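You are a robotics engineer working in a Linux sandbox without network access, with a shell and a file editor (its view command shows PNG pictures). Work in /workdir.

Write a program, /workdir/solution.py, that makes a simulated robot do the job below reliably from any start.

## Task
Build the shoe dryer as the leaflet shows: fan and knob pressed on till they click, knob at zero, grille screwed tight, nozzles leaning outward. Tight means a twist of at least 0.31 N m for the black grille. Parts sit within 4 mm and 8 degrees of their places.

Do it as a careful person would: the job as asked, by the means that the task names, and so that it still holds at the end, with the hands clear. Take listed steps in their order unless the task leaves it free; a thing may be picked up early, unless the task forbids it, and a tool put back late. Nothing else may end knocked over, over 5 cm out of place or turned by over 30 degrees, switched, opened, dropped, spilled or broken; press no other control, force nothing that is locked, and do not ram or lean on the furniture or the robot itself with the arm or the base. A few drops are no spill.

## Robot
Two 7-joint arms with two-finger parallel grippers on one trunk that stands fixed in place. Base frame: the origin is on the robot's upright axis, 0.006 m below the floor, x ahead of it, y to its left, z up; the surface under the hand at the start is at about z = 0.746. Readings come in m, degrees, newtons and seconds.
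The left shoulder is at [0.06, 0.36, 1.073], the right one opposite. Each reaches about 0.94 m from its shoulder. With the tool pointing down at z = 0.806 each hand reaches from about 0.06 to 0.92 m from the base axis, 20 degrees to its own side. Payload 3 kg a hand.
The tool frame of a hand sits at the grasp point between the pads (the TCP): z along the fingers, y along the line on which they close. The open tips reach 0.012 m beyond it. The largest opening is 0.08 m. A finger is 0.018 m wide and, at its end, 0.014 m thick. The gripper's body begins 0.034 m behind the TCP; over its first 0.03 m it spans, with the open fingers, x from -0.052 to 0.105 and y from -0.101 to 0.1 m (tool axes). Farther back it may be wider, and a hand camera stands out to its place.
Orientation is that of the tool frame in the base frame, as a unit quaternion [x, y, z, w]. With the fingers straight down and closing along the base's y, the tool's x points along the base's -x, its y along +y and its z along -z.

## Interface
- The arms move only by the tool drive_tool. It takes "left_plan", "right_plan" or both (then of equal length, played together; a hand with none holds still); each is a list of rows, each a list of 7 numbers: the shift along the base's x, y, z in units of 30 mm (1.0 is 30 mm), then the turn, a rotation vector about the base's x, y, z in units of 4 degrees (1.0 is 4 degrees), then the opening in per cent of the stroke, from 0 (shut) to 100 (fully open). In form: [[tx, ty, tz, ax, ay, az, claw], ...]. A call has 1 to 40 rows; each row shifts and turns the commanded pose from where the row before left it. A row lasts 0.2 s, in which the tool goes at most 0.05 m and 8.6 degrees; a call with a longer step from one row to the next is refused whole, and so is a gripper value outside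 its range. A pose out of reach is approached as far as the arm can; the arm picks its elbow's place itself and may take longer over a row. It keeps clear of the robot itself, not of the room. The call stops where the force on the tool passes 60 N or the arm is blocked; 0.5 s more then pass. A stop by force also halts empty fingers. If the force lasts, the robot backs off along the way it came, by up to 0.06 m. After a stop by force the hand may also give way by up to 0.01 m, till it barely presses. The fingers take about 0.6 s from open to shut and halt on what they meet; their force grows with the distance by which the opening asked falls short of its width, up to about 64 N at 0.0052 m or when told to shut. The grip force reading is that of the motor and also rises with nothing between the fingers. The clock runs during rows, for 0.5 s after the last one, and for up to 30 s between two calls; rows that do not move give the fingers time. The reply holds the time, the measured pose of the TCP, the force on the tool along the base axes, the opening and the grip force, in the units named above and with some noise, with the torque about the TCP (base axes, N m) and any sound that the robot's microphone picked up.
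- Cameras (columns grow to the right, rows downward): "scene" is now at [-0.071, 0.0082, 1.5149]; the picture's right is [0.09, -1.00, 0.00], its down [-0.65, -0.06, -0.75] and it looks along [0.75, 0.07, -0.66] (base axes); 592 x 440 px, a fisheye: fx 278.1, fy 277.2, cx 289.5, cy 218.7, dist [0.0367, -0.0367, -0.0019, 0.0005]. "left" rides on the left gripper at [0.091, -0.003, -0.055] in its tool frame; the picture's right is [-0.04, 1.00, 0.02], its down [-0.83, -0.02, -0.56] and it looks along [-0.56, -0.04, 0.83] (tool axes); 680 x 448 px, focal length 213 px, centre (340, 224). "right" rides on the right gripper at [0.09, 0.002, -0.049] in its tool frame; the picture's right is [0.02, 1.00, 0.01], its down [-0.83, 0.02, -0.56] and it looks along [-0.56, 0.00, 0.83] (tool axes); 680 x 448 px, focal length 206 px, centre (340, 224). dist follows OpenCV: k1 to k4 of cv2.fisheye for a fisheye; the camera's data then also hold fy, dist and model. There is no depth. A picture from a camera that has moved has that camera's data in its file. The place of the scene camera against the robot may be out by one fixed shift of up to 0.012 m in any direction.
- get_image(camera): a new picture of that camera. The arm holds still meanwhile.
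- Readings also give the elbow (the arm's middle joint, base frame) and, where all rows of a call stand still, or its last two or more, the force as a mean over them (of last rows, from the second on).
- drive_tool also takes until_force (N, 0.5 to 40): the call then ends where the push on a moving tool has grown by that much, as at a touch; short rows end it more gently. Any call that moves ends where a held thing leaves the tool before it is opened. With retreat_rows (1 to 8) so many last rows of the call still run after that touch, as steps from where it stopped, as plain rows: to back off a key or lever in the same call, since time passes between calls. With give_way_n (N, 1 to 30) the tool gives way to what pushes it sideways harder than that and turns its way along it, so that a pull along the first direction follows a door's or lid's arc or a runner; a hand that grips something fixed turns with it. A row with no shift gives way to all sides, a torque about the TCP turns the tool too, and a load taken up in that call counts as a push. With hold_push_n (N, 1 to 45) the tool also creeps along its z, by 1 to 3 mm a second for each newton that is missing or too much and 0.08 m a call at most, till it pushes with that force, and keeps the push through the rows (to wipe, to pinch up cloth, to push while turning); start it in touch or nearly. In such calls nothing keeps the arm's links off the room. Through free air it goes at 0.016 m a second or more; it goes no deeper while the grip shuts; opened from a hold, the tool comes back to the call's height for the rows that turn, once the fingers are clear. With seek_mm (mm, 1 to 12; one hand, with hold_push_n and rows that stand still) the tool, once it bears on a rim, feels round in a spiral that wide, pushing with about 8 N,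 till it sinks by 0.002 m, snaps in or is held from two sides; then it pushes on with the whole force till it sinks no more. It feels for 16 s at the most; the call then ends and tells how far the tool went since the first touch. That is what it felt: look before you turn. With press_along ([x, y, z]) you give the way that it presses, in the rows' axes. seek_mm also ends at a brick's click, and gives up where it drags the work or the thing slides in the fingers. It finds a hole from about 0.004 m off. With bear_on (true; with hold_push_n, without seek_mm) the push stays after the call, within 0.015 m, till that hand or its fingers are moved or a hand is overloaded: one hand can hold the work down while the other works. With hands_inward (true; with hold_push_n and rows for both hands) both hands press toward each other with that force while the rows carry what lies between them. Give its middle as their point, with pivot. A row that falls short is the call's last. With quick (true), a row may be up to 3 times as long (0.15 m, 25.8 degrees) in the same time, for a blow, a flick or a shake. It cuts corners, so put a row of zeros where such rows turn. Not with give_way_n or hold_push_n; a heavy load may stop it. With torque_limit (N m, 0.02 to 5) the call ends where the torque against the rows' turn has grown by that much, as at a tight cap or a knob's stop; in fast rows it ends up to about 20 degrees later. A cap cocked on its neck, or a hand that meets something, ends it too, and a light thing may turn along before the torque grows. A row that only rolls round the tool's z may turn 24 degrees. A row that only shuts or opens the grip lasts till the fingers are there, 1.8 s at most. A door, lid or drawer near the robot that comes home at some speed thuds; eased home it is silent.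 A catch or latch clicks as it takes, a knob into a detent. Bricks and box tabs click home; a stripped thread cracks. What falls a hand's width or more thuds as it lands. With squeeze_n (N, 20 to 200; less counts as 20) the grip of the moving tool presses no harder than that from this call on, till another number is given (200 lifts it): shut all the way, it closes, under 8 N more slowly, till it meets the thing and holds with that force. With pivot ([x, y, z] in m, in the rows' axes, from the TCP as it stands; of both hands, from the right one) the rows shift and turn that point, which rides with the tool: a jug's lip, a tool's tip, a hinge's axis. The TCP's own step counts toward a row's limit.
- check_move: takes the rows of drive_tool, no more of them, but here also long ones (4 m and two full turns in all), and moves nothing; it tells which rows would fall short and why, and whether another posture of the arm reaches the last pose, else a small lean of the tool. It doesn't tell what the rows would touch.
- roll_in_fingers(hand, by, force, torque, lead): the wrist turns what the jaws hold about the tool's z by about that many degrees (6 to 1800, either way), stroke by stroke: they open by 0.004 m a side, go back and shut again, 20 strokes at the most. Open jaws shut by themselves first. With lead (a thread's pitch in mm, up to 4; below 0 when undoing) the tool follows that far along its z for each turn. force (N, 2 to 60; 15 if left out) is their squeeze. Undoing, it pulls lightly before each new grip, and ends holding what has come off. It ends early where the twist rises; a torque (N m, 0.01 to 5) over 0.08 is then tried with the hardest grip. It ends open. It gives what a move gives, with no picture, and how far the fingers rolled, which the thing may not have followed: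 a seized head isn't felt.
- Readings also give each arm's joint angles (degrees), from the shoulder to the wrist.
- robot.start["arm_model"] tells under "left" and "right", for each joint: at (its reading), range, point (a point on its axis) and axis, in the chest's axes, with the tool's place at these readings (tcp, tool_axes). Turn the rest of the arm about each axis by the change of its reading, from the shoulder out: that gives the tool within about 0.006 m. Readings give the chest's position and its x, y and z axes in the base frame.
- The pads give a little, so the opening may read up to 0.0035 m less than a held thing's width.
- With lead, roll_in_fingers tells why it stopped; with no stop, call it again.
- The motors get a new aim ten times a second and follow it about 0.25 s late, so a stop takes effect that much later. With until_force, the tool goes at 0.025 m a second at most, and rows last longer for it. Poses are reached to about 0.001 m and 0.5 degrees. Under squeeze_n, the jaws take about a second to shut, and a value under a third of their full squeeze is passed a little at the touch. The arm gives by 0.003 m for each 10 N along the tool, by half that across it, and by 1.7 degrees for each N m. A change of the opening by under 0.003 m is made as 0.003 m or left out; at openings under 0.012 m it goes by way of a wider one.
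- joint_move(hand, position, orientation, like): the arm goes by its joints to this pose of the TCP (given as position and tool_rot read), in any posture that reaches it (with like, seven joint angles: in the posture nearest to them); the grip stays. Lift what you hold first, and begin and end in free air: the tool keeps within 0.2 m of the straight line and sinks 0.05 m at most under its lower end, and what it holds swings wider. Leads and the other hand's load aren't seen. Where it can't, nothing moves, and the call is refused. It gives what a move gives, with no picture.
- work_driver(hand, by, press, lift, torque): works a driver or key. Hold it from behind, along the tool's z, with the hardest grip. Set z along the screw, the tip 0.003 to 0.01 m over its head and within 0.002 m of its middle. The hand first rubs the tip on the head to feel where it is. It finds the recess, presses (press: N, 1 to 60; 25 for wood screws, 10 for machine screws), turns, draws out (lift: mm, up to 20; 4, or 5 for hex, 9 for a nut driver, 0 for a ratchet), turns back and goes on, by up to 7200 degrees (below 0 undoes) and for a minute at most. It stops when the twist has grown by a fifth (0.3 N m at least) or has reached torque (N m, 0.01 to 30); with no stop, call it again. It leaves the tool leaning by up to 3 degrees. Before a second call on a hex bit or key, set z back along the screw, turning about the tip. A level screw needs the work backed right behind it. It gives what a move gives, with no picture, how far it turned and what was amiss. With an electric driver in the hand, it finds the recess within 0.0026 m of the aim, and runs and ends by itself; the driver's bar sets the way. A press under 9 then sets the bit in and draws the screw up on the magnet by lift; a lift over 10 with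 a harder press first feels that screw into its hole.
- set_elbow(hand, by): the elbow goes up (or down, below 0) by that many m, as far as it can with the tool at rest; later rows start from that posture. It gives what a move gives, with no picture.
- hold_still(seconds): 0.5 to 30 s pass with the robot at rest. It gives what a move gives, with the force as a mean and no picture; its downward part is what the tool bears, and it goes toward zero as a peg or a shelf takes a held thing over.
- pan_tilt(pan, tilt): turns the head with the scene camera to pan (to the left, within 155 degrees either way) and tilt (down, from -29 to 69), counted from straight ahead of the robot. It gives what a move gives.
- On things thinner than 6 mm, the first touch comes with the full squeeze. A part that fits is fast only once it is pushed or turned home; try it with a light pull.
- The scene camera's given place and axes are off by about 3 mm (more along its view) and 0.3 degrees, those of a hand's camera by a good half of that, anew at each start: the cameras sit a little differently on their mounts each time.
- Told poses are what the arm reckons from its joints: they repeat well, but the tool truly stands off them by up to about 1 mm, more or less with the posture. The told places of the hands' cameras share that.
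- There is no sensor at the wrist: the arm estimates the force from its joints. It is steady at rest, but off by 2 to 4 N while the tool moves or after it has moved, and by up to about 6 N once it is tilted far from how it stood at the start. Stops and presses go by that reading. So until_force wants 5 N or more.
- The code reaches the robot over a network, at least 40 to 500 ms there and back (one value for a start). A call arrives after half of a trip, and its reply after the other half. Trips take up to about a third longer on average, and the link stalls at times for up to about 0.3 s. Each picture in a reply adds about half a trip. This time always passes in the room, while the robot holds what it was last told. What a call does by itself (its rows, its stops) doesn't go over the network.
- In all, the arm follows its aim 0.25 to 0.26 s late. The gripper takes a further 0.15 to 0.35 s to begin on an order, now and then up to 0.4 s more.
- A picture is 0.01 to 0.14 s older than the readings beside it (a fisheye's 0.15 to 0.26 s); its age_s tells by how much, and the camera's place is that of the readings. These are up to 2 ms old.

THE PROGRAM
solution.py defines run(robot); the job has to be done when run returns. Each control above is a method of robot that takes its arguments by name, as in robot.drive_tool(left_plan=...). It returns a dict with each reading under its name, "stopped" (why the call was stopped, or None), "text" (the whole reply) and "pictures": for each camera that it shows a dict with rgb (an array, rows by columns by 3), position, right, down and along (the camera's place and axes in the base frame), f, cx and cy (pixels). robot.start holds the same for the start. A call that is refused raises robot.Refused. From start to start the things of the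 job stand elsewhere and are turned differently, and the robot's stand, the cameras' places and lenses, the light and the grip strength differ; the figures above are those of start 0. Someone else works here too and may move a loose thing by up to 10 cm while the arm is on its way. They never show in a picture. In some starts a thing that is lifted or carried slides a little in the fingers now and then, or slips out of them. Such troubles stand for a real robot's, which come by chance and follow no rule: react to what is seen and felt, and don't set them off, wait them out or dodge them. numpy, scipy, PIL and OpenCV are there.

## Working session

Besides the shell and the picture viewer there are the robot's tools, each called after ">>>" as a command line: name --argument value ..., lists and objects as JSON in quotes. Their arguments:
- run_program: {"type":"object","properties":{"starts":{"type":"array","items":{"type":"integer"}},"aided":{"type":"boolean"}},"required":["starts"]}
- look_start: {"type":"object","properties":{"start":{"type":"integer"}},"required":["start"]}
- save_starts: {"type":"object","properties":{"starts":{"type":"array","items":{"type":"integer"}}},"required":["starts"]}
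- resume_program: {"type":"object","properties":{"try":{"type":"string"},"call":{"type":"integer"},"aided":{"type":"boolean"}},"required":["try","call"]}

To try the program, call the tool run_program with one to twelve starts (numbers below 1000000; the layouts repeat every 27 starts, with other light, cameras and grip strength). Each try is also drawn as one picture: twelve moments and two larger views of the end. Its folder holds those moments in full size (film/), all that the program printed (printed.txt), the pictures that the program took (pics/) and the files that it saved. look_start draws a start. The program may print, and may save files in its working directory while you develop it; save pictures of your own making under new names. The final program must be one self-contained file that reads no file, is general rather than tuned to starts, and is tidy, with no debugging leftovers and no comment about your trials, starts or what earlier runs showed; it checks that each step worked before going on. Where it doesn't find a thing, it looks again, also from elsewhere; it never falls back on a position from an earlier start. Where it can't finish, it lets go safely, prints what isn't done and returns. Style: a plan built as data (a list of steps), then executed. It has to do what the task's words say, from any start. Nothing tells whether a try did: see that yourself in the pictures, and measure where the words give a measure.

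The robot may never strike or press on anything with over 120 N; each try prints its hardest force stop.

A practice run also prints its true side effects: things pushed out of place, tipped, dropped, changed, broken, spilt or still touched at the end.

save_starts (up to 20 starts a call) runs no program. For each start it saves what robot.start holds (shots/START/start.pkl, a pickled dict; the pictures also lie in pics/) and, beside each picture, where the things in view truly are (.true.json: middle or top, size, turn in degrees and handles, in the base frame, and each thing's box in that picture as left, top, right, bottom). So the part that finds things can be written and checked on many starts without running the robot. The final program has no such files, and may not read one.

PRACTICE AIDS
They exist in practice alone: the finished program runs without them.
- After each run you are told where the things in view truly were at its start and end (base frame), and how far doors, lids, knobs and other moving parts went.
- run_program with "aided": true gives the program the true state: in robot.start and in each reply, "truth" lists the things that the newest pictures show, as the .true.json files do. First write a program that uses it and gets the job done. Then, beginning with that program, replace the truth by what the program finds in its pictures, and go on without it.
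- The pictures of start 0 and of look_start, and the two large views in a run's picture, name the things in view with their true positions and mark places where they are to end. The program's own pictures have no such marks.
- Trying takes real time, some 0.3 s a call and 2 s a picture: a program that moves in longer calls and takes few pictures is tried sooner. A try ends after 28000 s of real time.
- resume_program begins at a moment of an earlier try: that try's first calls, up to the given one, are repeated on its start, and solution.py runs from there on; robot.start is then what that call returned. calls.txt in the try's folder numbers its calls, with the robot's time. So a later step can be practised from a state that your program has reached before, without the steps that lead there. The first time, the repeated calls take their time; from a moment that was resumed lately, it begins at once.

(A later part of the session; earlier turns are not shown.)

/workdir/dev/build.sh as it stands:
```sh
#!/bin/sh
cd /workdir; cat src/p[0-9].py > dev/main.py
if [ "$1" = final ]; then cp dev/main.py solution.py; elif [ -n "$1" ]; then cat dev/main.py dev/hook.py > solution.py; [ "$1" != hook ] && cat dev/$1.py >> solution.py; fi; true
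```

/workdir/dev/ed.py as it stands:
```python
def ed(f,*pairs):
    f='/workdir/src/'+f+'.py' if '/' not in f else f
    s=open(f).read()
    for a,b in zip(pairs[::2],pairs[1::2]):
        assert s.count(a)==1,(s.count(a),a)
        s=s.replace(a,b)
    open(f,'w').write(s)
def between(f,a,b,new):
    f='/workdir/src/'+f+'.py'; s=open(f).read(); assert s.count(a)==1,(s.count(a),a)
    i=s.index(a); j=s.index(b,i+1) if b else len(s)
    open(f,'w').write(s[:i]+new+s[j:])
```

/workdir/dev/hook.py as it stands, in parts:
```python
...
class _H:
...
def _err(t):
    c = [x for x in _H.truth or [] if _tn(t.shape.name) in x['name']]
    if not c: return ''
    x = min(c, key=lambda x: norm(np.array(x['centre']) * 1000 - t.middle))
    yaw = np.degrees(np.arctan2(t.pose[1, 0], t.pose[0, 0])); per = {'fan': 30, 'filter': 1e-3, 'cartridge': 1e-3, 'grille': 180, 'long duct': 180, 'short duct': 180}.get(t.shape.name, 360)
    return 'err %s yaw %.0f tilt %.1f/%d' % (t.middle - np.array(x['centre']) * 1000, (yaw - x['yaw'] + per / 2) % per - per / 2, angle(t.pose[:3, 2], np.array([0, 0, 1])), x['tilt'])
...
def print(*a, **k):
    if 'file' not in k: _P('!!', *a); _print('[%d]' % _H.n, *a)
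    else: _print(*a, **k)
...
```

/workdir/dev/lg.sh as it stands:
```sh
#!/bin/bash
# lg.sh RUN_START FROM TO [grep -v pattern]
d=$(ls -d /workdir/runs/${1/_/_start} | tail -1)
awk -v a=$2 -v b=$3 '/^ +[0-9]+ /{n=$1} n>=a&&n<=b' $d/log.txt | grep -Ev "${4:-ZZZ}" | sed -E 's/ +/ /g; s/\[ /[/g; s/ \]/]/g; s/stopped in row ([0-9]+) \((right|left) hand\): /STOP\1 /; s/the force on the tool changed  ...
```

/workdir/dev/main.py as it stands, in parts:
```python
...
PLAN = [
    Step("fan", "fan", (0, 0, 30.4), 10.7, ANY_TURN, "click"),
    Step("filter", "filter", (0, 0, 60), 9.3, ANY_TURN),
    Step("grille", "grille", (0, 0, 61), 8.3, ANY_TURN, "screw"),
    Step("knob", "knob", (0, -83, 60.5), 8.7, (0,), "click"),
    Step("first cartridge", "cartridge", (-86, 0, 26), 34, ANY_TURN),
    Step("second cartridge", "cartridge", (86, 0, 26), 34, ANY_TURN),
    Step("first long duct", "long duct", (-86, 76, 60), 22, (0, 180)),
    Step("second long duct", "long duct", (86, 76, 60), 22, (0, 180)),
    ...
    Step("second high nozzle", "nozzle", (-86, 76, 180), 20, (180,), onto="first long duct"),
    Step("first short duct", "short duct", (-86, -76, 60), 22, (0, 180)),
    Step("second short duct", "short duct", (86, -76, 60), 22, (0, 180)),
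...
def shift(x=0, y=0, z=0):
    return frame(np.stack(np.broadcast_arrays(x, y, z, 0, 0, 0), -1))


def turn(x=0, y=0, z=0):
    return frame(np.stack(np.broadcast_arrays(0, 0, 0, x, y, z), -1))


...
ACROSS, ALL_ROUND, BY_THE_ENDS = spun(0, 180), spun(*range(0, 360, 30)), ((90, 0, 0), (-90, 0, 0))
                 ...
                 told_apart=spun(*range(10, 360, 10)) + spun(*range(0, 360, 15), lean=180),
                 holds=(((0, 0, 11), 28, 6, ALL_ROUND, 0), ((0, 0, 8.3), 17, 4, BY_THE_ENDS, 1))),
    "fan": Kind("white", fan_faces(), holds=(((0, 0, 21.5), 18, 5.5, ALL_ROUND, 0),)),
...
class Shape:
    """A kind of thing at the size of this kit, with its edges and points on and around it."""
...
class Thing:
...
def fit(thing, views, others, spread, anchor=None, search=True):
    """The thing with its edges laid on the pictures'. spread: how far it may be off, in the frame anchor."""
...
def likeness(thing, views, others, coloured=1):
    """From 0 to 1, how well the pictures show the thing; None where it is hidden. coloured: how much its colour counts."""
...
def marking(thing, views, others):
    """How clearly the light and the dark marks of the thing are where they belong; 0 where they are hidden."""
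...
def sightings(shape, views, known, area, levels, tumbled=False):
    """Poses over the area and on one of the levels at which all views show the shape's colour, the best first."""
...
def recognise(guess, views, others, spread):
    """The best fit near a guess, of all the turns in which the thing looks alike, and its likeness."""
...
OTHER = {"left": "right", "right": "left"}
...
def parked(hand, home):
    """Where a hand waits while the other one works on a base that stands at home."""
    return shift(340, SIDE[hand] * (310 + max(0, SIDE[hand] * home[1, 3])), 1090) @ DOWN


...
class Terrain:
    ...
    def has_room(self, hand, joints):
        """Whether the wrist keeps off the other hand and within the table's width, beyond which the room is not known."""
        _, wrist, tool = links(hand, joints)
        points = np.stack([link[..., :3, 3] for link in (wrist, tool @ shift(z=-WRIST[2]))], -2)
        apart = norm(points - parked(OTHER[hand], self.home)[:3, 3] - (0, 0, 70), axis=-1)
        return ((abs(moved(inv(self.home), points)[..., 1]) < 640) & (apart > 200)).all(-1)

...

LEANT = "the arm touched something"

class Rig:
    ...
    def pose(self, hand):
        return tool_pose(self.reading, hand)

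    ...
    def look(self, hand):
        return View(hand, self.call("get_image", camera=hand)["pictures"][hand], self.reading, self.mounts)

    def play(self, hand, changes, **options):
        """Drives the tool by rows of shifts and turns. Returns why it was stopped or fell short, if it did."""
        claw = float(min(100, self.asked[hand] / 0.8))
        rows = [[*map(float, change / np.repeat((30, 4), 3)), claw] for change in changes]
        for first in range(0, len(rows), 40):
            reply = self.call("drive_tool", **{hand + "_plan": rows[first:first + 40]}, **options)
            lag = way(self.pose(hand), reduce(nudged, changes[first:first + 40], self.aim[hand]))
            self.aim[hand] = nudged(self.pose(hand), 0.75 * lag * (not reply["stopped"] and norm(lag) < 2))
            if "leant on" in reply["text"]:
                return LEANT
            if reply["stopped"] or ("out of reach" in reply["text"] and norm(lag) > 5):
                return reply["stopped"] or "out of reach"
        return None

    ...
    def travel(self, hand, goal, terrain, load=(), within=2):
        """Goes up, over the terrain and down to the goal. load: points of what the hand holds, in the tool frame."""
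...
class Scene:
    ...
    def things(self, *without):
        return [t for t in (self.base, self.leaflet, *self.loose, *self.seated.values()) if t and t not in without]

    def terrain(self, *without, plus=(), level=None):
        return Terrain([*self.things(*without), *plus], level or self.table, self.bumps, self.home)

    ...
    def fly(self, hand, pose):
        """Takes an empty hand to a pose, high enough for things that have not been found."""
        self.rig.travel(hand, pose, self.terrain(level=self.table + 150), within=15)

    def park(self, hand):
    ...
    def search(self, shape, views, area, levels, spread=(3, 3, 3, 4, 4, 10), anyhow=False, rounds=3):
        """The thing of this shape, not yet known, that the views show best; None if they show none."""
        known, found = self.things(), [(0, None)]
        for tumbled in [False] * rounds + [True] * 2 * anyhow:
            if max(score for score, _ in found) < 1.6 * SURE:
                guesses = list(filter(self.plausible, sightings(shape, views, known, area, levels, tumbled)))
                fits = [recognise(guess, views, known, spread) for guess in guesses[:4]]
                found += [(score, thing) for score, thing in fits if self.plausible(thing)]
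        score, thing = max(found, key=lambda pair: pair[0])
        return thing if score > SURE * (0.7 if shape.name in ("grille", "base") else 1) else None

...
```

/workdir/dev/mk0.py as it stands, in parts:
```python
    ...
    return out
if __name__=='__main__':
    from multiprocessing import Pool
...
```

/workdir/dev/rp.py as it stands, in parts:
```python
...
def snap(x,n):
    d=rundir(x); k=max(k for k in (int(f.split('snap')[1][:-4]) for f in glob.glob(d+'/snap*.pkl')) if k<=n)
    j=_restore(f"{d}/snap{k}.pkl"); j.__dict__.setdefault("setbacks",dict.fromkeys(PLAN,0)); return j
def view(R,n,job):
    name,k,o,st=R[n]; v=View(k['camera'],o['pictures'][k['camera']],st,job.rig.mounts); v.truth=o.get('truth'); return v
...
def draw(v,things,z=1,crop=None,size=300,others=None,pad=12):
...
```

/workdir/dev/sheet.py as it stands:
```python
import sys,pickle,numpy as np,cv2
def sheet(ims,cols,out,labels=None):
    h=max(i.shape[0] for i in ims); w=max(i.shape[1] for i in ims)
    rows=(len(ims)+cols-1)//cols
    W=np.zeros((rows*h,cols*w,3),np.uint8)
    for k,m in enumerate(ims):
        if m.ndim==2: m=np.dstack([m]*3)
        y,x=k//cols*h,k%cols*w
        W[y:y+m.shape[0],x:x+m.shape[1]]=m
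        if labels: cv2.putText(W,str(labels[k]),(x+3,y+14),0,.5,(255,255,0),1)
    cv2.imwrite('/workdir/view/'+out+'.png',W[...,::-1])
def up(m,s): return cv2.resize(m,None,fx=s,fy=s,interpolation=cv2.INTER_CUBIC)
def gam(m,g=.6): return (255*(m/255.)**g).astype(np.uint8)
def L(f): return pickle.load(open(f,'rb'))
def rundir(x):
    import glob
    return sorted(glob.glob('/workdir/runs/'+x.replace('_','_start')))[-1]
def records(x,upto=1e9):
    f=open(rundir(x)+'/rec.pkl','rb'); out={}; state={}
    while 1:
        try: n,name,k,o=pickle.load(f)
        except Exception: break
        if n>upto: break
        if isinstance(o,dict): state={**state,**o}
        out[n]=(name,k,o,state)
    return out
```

```bash
cd /workdir/dev; W=150 ./lg.sh 041_27 280 407 | grep "ROUTE\|!!\|knob\|close_on\|lower/drive" | cut -c1-140; W=200 ./lg.sh 041_27 392 412 | grep -v "follow\|img"; python3 - <<'E'
from rp import *
R=records('041_27')
for n in (398,400,402,406,408,410): print(n,R[n][3]['right_joint angles'],R[n][3]['right_elbow'])
print(R[410][2]['text'][:900])
E
```

```text
 follow knob 0.29 [0. 0. 0. 0. 0. 0.] err [14.6 1.1 7.8] yaw -173 tilt 85.9/84 LOST
 search knob (array([648.2, 246.1, 758.3]), 'err [2.2 0.1 -0.7] yaw -2 tilt 88.0/84')
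 ROUTE knob [648.2 246.1 758.3] pick left g469 lean35 set_down left g469 lean35
 follow knob 0.84 [-1.1 0.8 0. -0. -0. -0.1] err [1.1 0.9 -0.7] yaw -2 tilt 88.0/84 
 295 t514 L approach/lower/drive 5 [-0.9 0.3 -25.] until_force=6 -> [649.5 251.1 767.2] F [2. 0.8 2.2] Tz 0.01 w25.7 E67
 296 t514 L approach/lower/drive 1 [-0.4 -0.1 -2.4] until_force=6 -> [649.5 251.1 767.1] F [2.8 1.1 6.7] Tz 0.02 w25.7 E67
 follow knob 0.85 [-0.4 -0.1 0. 0. 0. 0.1] err [0.7 0.8 -0.7] yaw -2 tilt 88.0/84 
 300 t518 L take_hold/close_on/grip 1 [0. 0. 0.] -> [649.2 251.2 767.5] F [1.4 0.7 8.3] Tz 0.0 w16.2 E67
 held knob 0.72 0.86 [-0.2 -0.1 -0.2 0. -0.4 -0.1] err [-0.1 1. -1.6] yaw 0 tilt 87.9/90
 held knob 0.84 0.86 [-0.1 -0. -0.1 0. -0.1 -0.2] err [0.3 1.9 -1.9] yaw 1 tilt 88.0/90
 LOAD 4.9 stays 0.33 knob STUCK foot -1.1 [('noz', 19)]
!! knob: the part has left the fingers
== STEP knob 1 call 310 t 529.9 cpu 44
 search knob (array([337.7, 325.3, 754.3]), 'err [4.7 1.3 0.3] yaw 7 tilt 87.7/180')
 ROUTE knob [337.7 325.3 754.3] pick left g433 lean29 hand_over right g121 lean90 insert right g121 lean40
 follow knob 0.44 [-1.4 2.6 0. -0. 0. -1.5] err [3.2 4.1 0.3] yaw 5 tilt 87.7/180 
 332 t568 L approach/lower/drive 5 [-1. -0.3 -24.8] until_force=6 -> [336.3 332.2 776.4] F [2.1 0.2 0.8] Tz 0.1 w25.4 E5 STOP4 force
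 333 t569 L approach/lower/drive 4 [-0.7 -0.2 -15.1] until_force=6 -> [336.2 332.2 776.4] F [2.2 0.8 0.6] Tz 0.05 w25.4 E5 STOP2 force
 follow knob 0.37 [5.9 -2.3 -0.1 -0. 0. 3.1] err [9.3 1.4 0.2] yaw 9 tilt 87.7/180 
!! knob: the fingers met something on the way down
== STEP knob 2 call 335 t 571.0 cpu 52
 follow knob 0.26 [0. 0. 0. 0. 0. 0.] err [9.3 1.4 0.2] yaw 9 tilt 87.7/180 LOST
 search knob (array([334.1, 325.8, 758.9]), 'err [1.1 1.8 4.9] yaw -92 tilt 95.2/180')
 ROUTE knob [334.1 325.8 758.9] pick left g499 lean46 hand_over right g121 lean66 insert right g121 lean40
 follow knob 0.37 [-2.5 2.2 -0. -0. -0. -2.5] err [-1.1 4.2 4.9] yaw -95 tilt 95.2/180 
 361 t616 L approach/lower/drive 6 [0.8 -2.4 -26.5] until_force=6 -> [336.8 330.8 775.4] F [3.2 2.2 -0.7] Tz 0.22 w26.1 E29 STOP5 force
 362 t617 L approach/lower/drive 3 [0.5 -0.6 -11.] until_force=6 -> [337. 330.6 775.5] F [2. 1.5 -0.3] Tz 0.22 w26.1 E28 STOP2 force
 follow knob 0.38 [0.1 0. 0. -0. -0. -0.6] err [-0.9 4.3 4.9] yaw -95 tilt 95.2/180 
!! knob: the fingers met something on the way down
== STEP knob 3 call 364 t 618.8 cpu 60
 follow knob 0.37 [0. 0. 0. 0. 0. 0.] err [-0.9 4.3 4.9] yaw -95 tilt 95.2/180 LOST
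 search knob (array([334.1, 324.2, 753.6]), 'err [1.1 0.2 -0.4] yaw 15 tilt 180.0/180')
!! knob: no hand can bring the part to its seat
== STEP knob 4 call 379 t 640.0 cpu 67
 search knob (array([334.5, 324.1, 759.2]), 'err [1.5 0.1 5.2] yaw -133 tilt 89.1/180')
 ROUTE knob [334.5 324.1 759.2] pick right g506 lean5 set_down right g506 lean5
 follow knob 0.36 [-2.9 3.6 -0.2 -0. 0. 0.3] err [-1.3 3.8 5.1] yaw -132 tilt 89.0/180 
 403 t694 R approach/lower/drive 5 [-0.3 -0.4 -23.6] until_force=6 -> [332.2 328.6 775.3] F [-1.1 0.1 1.] Tz 0.03 w25.7 E47 STOP5 force
 404 t695 R approach/lower/drive 2 [0.4 -0.6 -8.3] until_force=6 -> [332.6 328.3 775.3] F [-0.5 -0.2 0.9] Tz -0.19 w25.7 E46 STOP2 force
 follow knob 0.34 [2.8 -1.5 0.3 -0. 0. 0.3] err [1.5 3.3 5.4] yaw -132 tilt 89.0/180 
!! knob: the fingers met something on the way down
== STEP knob 5 call 406 t 697.0 cpu 76
 search knob (array([334.5, 324.1, 759.2]), 'err [1.5 0.1 5.2] yaw -133 tilt 89.1/180')
 ROUTE knob [334.5 324.1 759.2] pick right g506 lean5 set_down right g506 lean5
 393 t676 L fly/travel/drive 3 [10.1 82. 3.5] -> [352.6 347.5 1085.8] F [0.6 1. -1.8] Tz -0.03 w79.9 E31
 394 t678 L fly/travel/drive 4 [-12.8 88.2 4.1] -> [338.9 435.8 1090.1] F [1.7 1.4 -0.5] Tz 0.13 w79.9 E36
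 395 t681 L approach/park/straighten joint 1 [0 0 0] hand=left position=[0.34, 0.43537043506083944, 1.09] orientation=[0.0, 1.0, 0.0, 6.123233995736766e-17] like=[15.065782550967526, -49.8762963559817
 396 t683 R approach/travel/drive 5 [93.3 122. 23.2] -> [433.3 -187.7 1112.8] F [-0.8 -0.2 -0.9] Tz 0.0 w25.7 E29
 397 t686 R approach/travel/drive 6 [53.6 186.1 -40.6] -> [486.5 -2.9 1073.3] F [0.2 0. -0.8] Tz 0.08 w25.7 E3
 398 t688 R approach/travel/drive 6 [-32.8 185.4 -102.1] -> [453.8 182.6 970.9] F [-0.5 -2.6 -0.1] Tz 0.04 w25.7 E46
 399 t690 R approach/travel/drive 6 [-118.3 141.8 -149.9] -> [335.6 324.7 821.1] F [-0.2 -0.2 -0.8] Tz -0.11 w25.7 E48
 400 t691 R travel/reach/drive 1 [0. 0.1 -13.] -> [335.9 325. 807.6] F [-1.8 -1.5 0.7] Tz -0.05 w25.7 E48
 402 t692 R approach/reach/drive 1 [-3. 3.4 -17.2] -> [333.1 328.5 790.6] F [-0.8 0.3 -0.4] Tz 0.03 w25.7 E47
 403 t694 R approach/lower/drive 5 [-0.3 -0.4 -23.6] until_force=6 -> [332.2 328.6 775.3] F [-1.1 0.1 1.] Tz 0.03 w25.7 E47 STOP5 force
 short 8.3
 404 t695 R approach/lower/drive 2 [0.4 -0.6 -8.3] until_force=6 -> [332.6 328.3 775.3] F [-0.5 -0.2 0.9] Tz -0.19 w25.7 E46 STOP2 force
 short 8.3
 406 t697 R take_hold/back_out/drive 3 [0.2 0.4 32.6] -> [332.5 328.1 807.7] F [-1. -0.9 -1.8] Tz -0.24 w25.7 E46
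!! knob: the fingers met something on the way down
== STEP knob 5 call 406 t 697.0 cpu 76
 407 t698 R fly/travel/drive 6 [-0.2 -0.5 126.] -> [332.4 328. 840.4] F [-1.1 1.1 -0.7] Tz -0.06 w25.7 E45 right hand out of reach, approached as far as the arm can: row 2 (row 2: the arm would meet t
 408 t699 R fly/travel/drive 8 [120.3 -141.5 130.1] -> [332.4 328.1 840.9] F [-1. 1.4 -1.] Tz -0.17 w25.7 E45 right hand out of reach, approached as far as the arm can: row 1 (row 1: the arm would mee
!! withdrawing: the right arm stopped: out of reach
 409 t700 R fly/travel/drive 4 [-0. -0. 93.] -> [332.4 328.1 840.9] F [-1. 1.5 -1.1] Tz -0.16 w25.7 E45 right hand out of reach, approached as far as the arm can: row 1 (row 1: the arm would meet the 
 410 t701 R fly/travel/drive 8 [113.5 -139.6 146.1] -> [332.4 328.1 840.9] F [-1. 1.4 -1.] Tz -0.16 w25.7 E45 right hand out of reach, approached as far as the arm can: row 1 (row 1: the arm would mee
!! knob: the right arm stopped: out of reach
== STEP knob 6 call 410 t 700.9 cpu 76
 411 t702 R fly/travel/drive 4 [-0. -0. 93.] -> [332.4 328.1 840.9] F [-1. 1.5 -1.] Tz -0.16 w25.7 E45 right hand out of reach, approached as far as the arm can: row 1 (row 1: the arm would meet the o
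 412 t703 R fly/travel/drive 8 [113.5 -139.6 146.1] -> [332.4 328.1 840.9] F [-1. 1.5 -1.] Tz -0.16 w25.7 E45 right hand out of reach, approached as far as the arm can: row 1 (row 1: the arm would mee
!! withdrawing: the right arm stopped: out of reach
398 [32.3, 29.0, 24.4, 96.0, -8.6, 57.7, 79.5] [0.227, -0.214, 1.313]
400 [53.1, 55.5, 19.3, 75.7, -13.6, 52.0, 100.9] [0.2209, -0.1001, 1.1879]
402 [53.9, 57.7, 18.8, 74.1, -13.9, 51.2, 100.7] [0.2199, -0.095, 1.176]
406 [53.8, 55.7, 18.8, 75.1, -13.2, 52.1, 100.5] [0.218, -0.098, 1.187]
408 [53.5, 52.4, 19.3, 75.9, -12.4, 54.6, 100.4] [0.215, -0.1041, 1.204]
410 [53.5, 52.4, 19.3, 75.9, -12.4, 54.6, 100.4] [0.215, -0.1041, 1.204]
time_s: 700.9
left_position: [0.34, 0.4358, 1.0904]
left_tool_rot: [0.0, 1.0, -0.001, 0.002]
left_contact_force: [1.2, 0.3, -1.2]
left_torque: [-0.26, 0.13, 0.23]
left_gripper_width: 0.0799
left_gripper_force: 0.1
left_joint angles: [3.7, -52.0, -16.1, 157.9, -13.1, 73.2, -2.5]
left_elbow: [-0.139, 0.3959, 1.33]
right_position: [0.3324, 0.3281, 0.8409]
right_tool_rot: [0.237, 0.97, 0.003, -0.045]
right_contact_force: [-1.0, 1.4, -1.0]
right_torque: [-0.16, 0.04, -0.16]
right_gripper_width: 0.0257
right_gripper_force: 0.0
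right_joint angles: [53.5, 52.4, 19.3, 75.9, -12.4, 54.6, 100.4]
right_elbow: [0.215, -0.1041, 1.204]
right hand out of reach, approached as far as the arm can: row 1 (row 1: the arm would meet the other arm; short by 0.036 m and 0.0 degrees)
right joints allow a turn about the tool's z of: [20.0, -330.0]
chest position: [-0.0001, -0.0, 1.073]
chest axes: [[1.0, 0.0, 0.0
```

```bash
cd /workdir/dev; python3 - <<'E'
from ed import *
ed('p3','''        apart = norm(points - parked(OTHER[hand], self.home)[:3, 3] - (0, 0, 70), axis=-1)
''','''        apart = norm(np.maximum(points - parked(OTHER[hand], self.home)[:3, 3] - (0, 0, 70), (-np.inf, -np.inf, 0)), axis=-1)
''','''"""Whether the wrist keeps off the other hand and within the table's width, beyond which the room is not known."""''',
'''"""Whether the wrist can rise past the other hand and keeps within the table's width, beyond which nothing is known."""''')
ed('p4','''        """Takes an empty hand to a pose, high enough for things that have not been found."""
        self.rig.travel(hand, pose, self.terrain(level=self.table + 150), within=15)
''','''        """Takes an empty hand to a pose, high enough for things that have not been found if the arm can rise so far."""
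        try:
            self.rig.travel(hand, pose, self.terrain(level=self.table + 150), within=15)
        except Setback as setback:
            if SHORT not in str(setback) or not self.shapes:
                raise
            self.rig.travel(hand, pose, self.terrain(), within=15)
''','''LEANT = "the arm touched something"''','''LEANT, SHORT = "the arm touched something", "out of reach"''',
'''("out of reach" in reply["text"] and norm(lag) > 5):
                return reply["stopped"] or "out of reach"''','''(SHORT in reply["text"] and norm(lag) > 5):
                return reply["stopped"] or SHORT''')
ed('p1','''holds=(((0, 0, 11), 28, 6, ALL_ROUND, 0), ((0, 0, 8.3), 17, 4, BY_THE_ENDS, 1))),''',
'''holds=(*(((0, 0, z), 28, 6, ALL_ROUND, poorness) for z, poorness in ((11, 0), (13, 1), (4, 1))),
                        ((0, 0, 8.3), 17, 6, BY_THE_ENDS, 1.5))),''')
E
./build.sh; W=170 ./lg.sh 041_27 305 311; cat > t10.py <<'E'
from rp import *
from rp import _H,_err
x='041_27'; R=records(x); ns=[int(l.split()[0]) for l in open(rundir(x)+'/log.txt') if 'look_around/look_at/look' in l and int(l.split()[0])>310]
ims=[]
for i in range(0,12,3):
    j=snap(x,310); sc=j.scene; vs=[view(R,n,j) for n in ns[i:i+3]]; _H.truth=sum((v.truth for v in vs),[])
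    sh=Shape('knob',sc.base.shape.scale); true=Thing(sh,shift(333,324,754)@turn(180,0,0)@shift(*-sh.middle)); true=fit(true,vs,[],(1,1,1,0,0,1))
    print('true',likeness(true,vs,[]),marking(true,vs,[]))
    ims+=[draw(v,[],crop=true,size=150) for v in vs]
    for g in list(filter(sc.plausible,sightings(sh,vs,sc.things(),((100,600),(100,600)),[sc.table,sc.table+8,sc.table+58])))[:7]:
        s,t=recognise(g,vs,sc.things(),(3,3,3,4,4,10)); print('   ',round(g.pose[2,2]),round(g.foot-sc.table),'->',round(s,2),_err(t))
sheet(ims,6,'a')
E
python3 t10.py
```

```text
 305 img left lifts_alone/watch/look
 held knob 0.84 0.86 [-0.1 -0. -0.1 0. -0.1 -0.2] err [0.3 1.9 -1.9] yaw 1 tilt 88.0/90
 LOAD 4.9 stays 0.33 knob STUCK foot -1.1 [('noz', 19)]
 306 t524 L carry/travel/drive 4 [-0.4 -0.1 88.9] -> [648.4 251.1 872.7] F [2.7 2.1 -2.6] Tz -0.12 w15.8 E54
 307 t525 L carry/travel/drive 4 [-111.7 5.9 -10.5] -> [536.2 257.3 862.3] F [1.2 1.9 0.] Tz 0.11 w15.8 E45
 308 t527 L carry/travel/drive 4 [-113. 20. -4.5] -> [423. 277.1 858.2] F [2.8 1. -0.3] Tz 0.17 w15.8 E27
 309 t529 L carry/travel/drive 5 [-110.6 31.4 -62.1] -> [312.6 308.5 796.2] F [2. 1.2 0.8] Tz 0.29 w0.0 E31 STOP5 the held thing left the tool; the commanded pose is now 
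 310 t530 L travel/reach/drive 1 [0.3 -0.1 -2.7] -> [312.8 308.6 794.3] F [2.1 1.2 0.6] Tz 0.26 w0.0 E33
!! knob: the part has left the fingers
== STEP knob 1 call 310 t 529.9 cpu 44
 311 t532 L fly/travel/drive 6 [-0.1 0.1 142.5] -> [313.1 308.6 935.4] F [1.3 2.5 -1.3] Tz 0.32 w0.0 E44
true 0.7895939440616477 1.852212045460058
    0 0 -> 0.37 err [ 2.13 -0.54  1.71] yaw 142 tilt 92.4/180
    0 0 -> 0.42 err [4.62 1.2  0.2 ] yaw -169 tilt 88.9/180
    0 0 -> 0.44 err [ 2.49 -1.43  2.43] yaw 121 tilt 92.8/180
    0 0 -> 0.4 err [3.6  0.35 0.94] yaw 22 tilt 86.0/180
    -1 0 -> 0.81 err [ 1.2  -0.07 -0.13] yaw 60 tilt 180.0/180
    0 0 -> 0.45 err [ 1.7  -0.91  1.68] yaw 43 tilt 86.9/180
    1 8 -> 0.8 err [ 1.17 -0.1  -0.07] yaw 68 tilt 180.0/180
true 0.7743711642289303 2.140607472465025
    0 0 -> 0.32 err [ 3.89 -0.43  2.16] yaw -24 tilt 87.7/180
    0 0 -> 0.33 err [ 4.93 -0.49  4.73] yaw -35 tilt 90.0/180
    0 0 -> 0.42 err [1.6  2.63 3.42] yaw -120 tilt 89.1/180
    0 0 -> 0.4 err [1.3  0.7  3.94] yaw 106 tilt 90.0/180
    -1 0 -> 0.79 err [ 0.88  0.62 -0.44] yaw 167 tilt 180.0/180
    -1 0 -> 0.81 err [ 0.91  0.58 -0.45] yaw -143 tilt 180.0/180
    1 8 -> 0.78 err [ 0.93  0.62 -0.09] yaw 92 tilt 180.0/180
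true 0.7673829182865417 2.208586420759463
    0 0 -> 0.31 err [1.57 0.03 4.04] yaw -31 tilt 86.8/180
    0 0 -> 0.34 err [ 2.91 -0.14  1.91] yaw -19 tilt 83.2/180
    0 0 -> 0.38 err [0.26 1.84 5.88] yaw -71 tilt 90.1/180
    0 0 -> 0.36 err [1.71 0.56 5.09] yaw -72 tilt 86.1/180
    -1 0 -> 0.79 err [ 0.98  0.28 -0.3 ] yaw 28 tilt 180.0/180
    1 8 -> 0.79 err [ 1.05  0.25 -0.06] yaw 13 tilt 180.0/180
true 0.80704759188147 1.831360950487937
    0 0 -> 0.4 err [0.58 1.55 5.  ] yaw -56 tilt 88.7/180
    0 0 -> 0.43 err [ 0.61 -1.02  4.53] yaw 34 tilt 89.7/180
    0 0 -> 0.41 err [2.17 0.2  2.29] yaw 10 tilt 84.6/180
    1 0 -> 0.82 err [ 1.33  0.33 -0.25] yaw -69 tilt 180.0/180
    1 8 -> 0.83 err [ 1.32  0.33 -0.21] yaw -98 tilt 180.0/180
    0 8 -> 0.4 err [ 0.97  1.54 10.35] yaw 82 tilt 85.1/180
```

View /workdir/view/a.png

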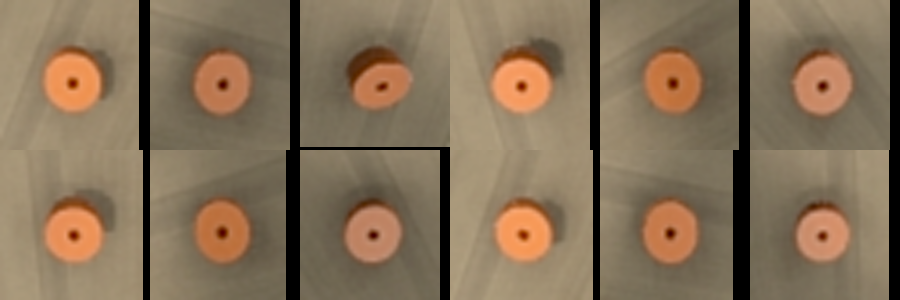

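```bash
cd /workdir/dev; python3 - <<'E'
from ed import *
ed('p4','''        for tumbled in [False] * rounds + [True] * 2 * anyhow:
''','''        for count in range(rounds + 2 * anyhow):
''','''area, levels, tumbled)))
                fits = [recognise(guess, views, known, spread) for guess in guesses[:4]]''','''area, levels, count >= rounds)))
                fits = [recognise(guess, views, known, spread) for guess in guesses[:10 if count == 1 else 4]]''')
E
./build.sh r
```

```text
(no output)
```

>>> resume_program --try "037_start27" --call 203 --aided true

```text
start 27: the program ran to its end; ended at 632 s after 186 calls; force stops 0; side effects: none; picture: runs/042_start27/film.png
truly, at the start (base frame, m): shoe dryer base middle [0.605, 0.126, 0.786], turned -1.0 degrees; short black duct middle [0.718, -0.31, 0.793], turned -126.0 degrees; teal nozzle middle [0.831, 0.438, 0.804], turned 87.0 degrees; short black duct middle [0.732, -0.187, 0.793], turned -42.0 degrees; teal nozzle middle [0.753, 0.442, 0.804], turned 87.0 degrees; long white duct middle [0.794, -0.222, 0.822], turned -140.0 degrees; teal nozzle middle [0.825, 0.323, 0.804], turned -93.0 degrees; long white duct middle [0.724, -0.1, 0.822], turned 145.0 degrees; teal nozzle middle [0.748, 0.327, 0.804], turned -93.0 degrees; yellow charcoal cartridge middle [0.754, -0.117, 0.778], turned -77.0 degrees; yellow charcoal cartridge middle [0.546, -0.256, 0.778], turned -95.0 degrees; blue filter middle [0.564, 0.471, 0.761], turned 45.0 degrees; white fan wheel middle [0.585, -0.151, 0.767], turned -95.0 degrees; black grille middle [0.513, 0.366, 0.767], turned 63.0 degrees; orange timer knob middle [0.685, 0.492, 0.762], turned 46.0 degrees; duct board middle [0.659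, -0.197, 0.755], turned -95.0 degrees
truly, at the end (base frame, m): shoe dryer base middle [0.605, 0.127, 0.786], turned -1.0 degrees; short black duct middle [0.718, -0.31, 0.793], turned -126.0 degrees; teal nozzle middle [0.831, 0.438, 0.804], turned 87.0 degrees; short black duct middle [0.732, -0.187, 0.793], turned -42.0 degrees; teal nozzle middle [0.753, 0.442, 0.804], turned 87.0 degrees; long white duct middle [0.794, -0.222, 0.822], turned -140.0 degrees; teal nozzle middle [0.825, 0.323, 0.804], turned -93.0 degrees; long white duct middle [0.724, -0.1, 0.822], turned 145.0 degrees; teal nozzle middle [0.748, 0.327, 0.804], turned -93.0 degrees; yellow charcoal cartridge middle [0.754, -0.117, 0.778], turned -77.0 degrees; yellow charcoal cartridge middle [0.546, -0.256, 0.778], turned -95.0 degrees; blue filter middle [0.605, 0.127, 0.812], turned 7.0 degrees; black grille middle [0.605, 0.127, 0.821], turned -63.0 degrees; orange timer knob middle [0.603, 0.046, 0.813], turned -1.0 degrees; duct board middle [0.659, -0.197, 0.755], turned -95.0 degrees; nozzle board middle [0.704, 0.386, 0.755], turned -93.0 degrees
[319] knob: the knob is turned another way than it seemed
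```

```bash
cd /workdir/dev; W=150 ./lg.sh 042_27 200 900 | grep "ROUTE\|!!\|search knob\|close_on\|set_pointer" | cut -c1-140
```

```text
 search knob None
 search knob None
 search knob None
 search knob None
 search knob None
 search knob (array([336.7, 438.1, 754.6]), 'err [1.7 1.1 0.6] yaw 67 tilt 180.0/180')
 ROUTE knob [336.7 438.1 754.6] pick left g866 lean30 hand_over right g125 lean61 insert right g125 lean0
 291 t509 L take_hold/close_on/grip 1 [0. 0. 0.] -> [336.6 434.2 763.9] F [0.5 2.2 -1.] Tz 0.35 w25.1 E4
 309 t532 R hand_over/close_on/grip 1 [0. 0. 0.] -> [450.9 56.9 961.7] F [-1.5 -2.1 -2.3] Tz 0.03 w25.4 E7
!! knob: the knob is turned another way than it seemed
 ROUTE knob [335.8 130. 753.8] pick right g125 lean0 insert right g125 lean0
 344 t588 R take_hold/close_on/grip 1 [0. 0. 0.] -> [335.8 128.7 761.9] F [-0.5 -0.6 -1.5] Tz -0.06 w26.1 E49
```

```bash
cd /workdir/dev; cat > ck.py <<'E'
"""ck.py RUN_S...: true end errors of an aided run, from the last truth seen of each thing"""
from rp import *
def go(x):
    R=records(x); T=[]
    for n in sorted(R,reverse=True):
        o=R[n][2]
        if isinstance(o,dict) and R[n][0]=='get_image':
            for t in o.get('truth') or []:
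                if not any(u['name']==t['name'] and norm(np.subtract(u['centre'],t['centre']))<.03 for u in T): T.append(t)
            if n<max(R)-25: break
    b=[t for t in T if 'base' in t['name']][0]; s=b['size'][0]/.240; B=shift(*np.array(b['centre'])*1000-(0,0,41*s))@turn(z=b['yaw']); out=x
    for st in PLAN:
        sh=Shape(st.kind,s); want=Thing(sh,B@shift(*np.multiply(st.seat,s))@turn(z=st.turns[0]))
        c=[t for t in T if {'long duct':'long white','short duct':'short black','nozzle':'teal'}.get(st.kind,st.kind) in t['name']]
        if not c: out+=f' [{st.name}?]'; continue
        t=min(c,key=lambda t:norm(np.array(t['centre'])*1000-want.middle)); d=np.array(t['centre'])*1000-want.middle
        a=min(abs((t['yaw']-b['yaw']-q+180)%360-180) for q in st.turns)*(len(st.turns)<3)
        if norm(d)>2.8 or a>4 or t.get('tilt',0)>3: out+=f" {st.name} d{d.round(1)} a{a:.0f} t{t.get('tilt',0):.0f};"
    return out
if __name__=='__main__':
    from multiprocessing import Pool
    for r in Pool(2).imap(go,sys.argv[1:]): print(r,flush=True)
E
python3 ck.py 038_{51,50,31,27,32,35,39,46,53}; ./build.sh hook
```

```text
038_51 second long duct d[-0.1  1.3 -0.4] a0 t180;
038_50 first long duct d[-0.2  0.3 -0.9] a0 t180; second long duct d[-0.7  0.6 -0.9] a0 t180;
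038_31
038_27
038_32 knob d[ 0.2  1.  -0.1] a13 t0; second short duct d[-0.3  0.4  0.2] a0 t180;
038_35
038_39
038_46
038_53
```

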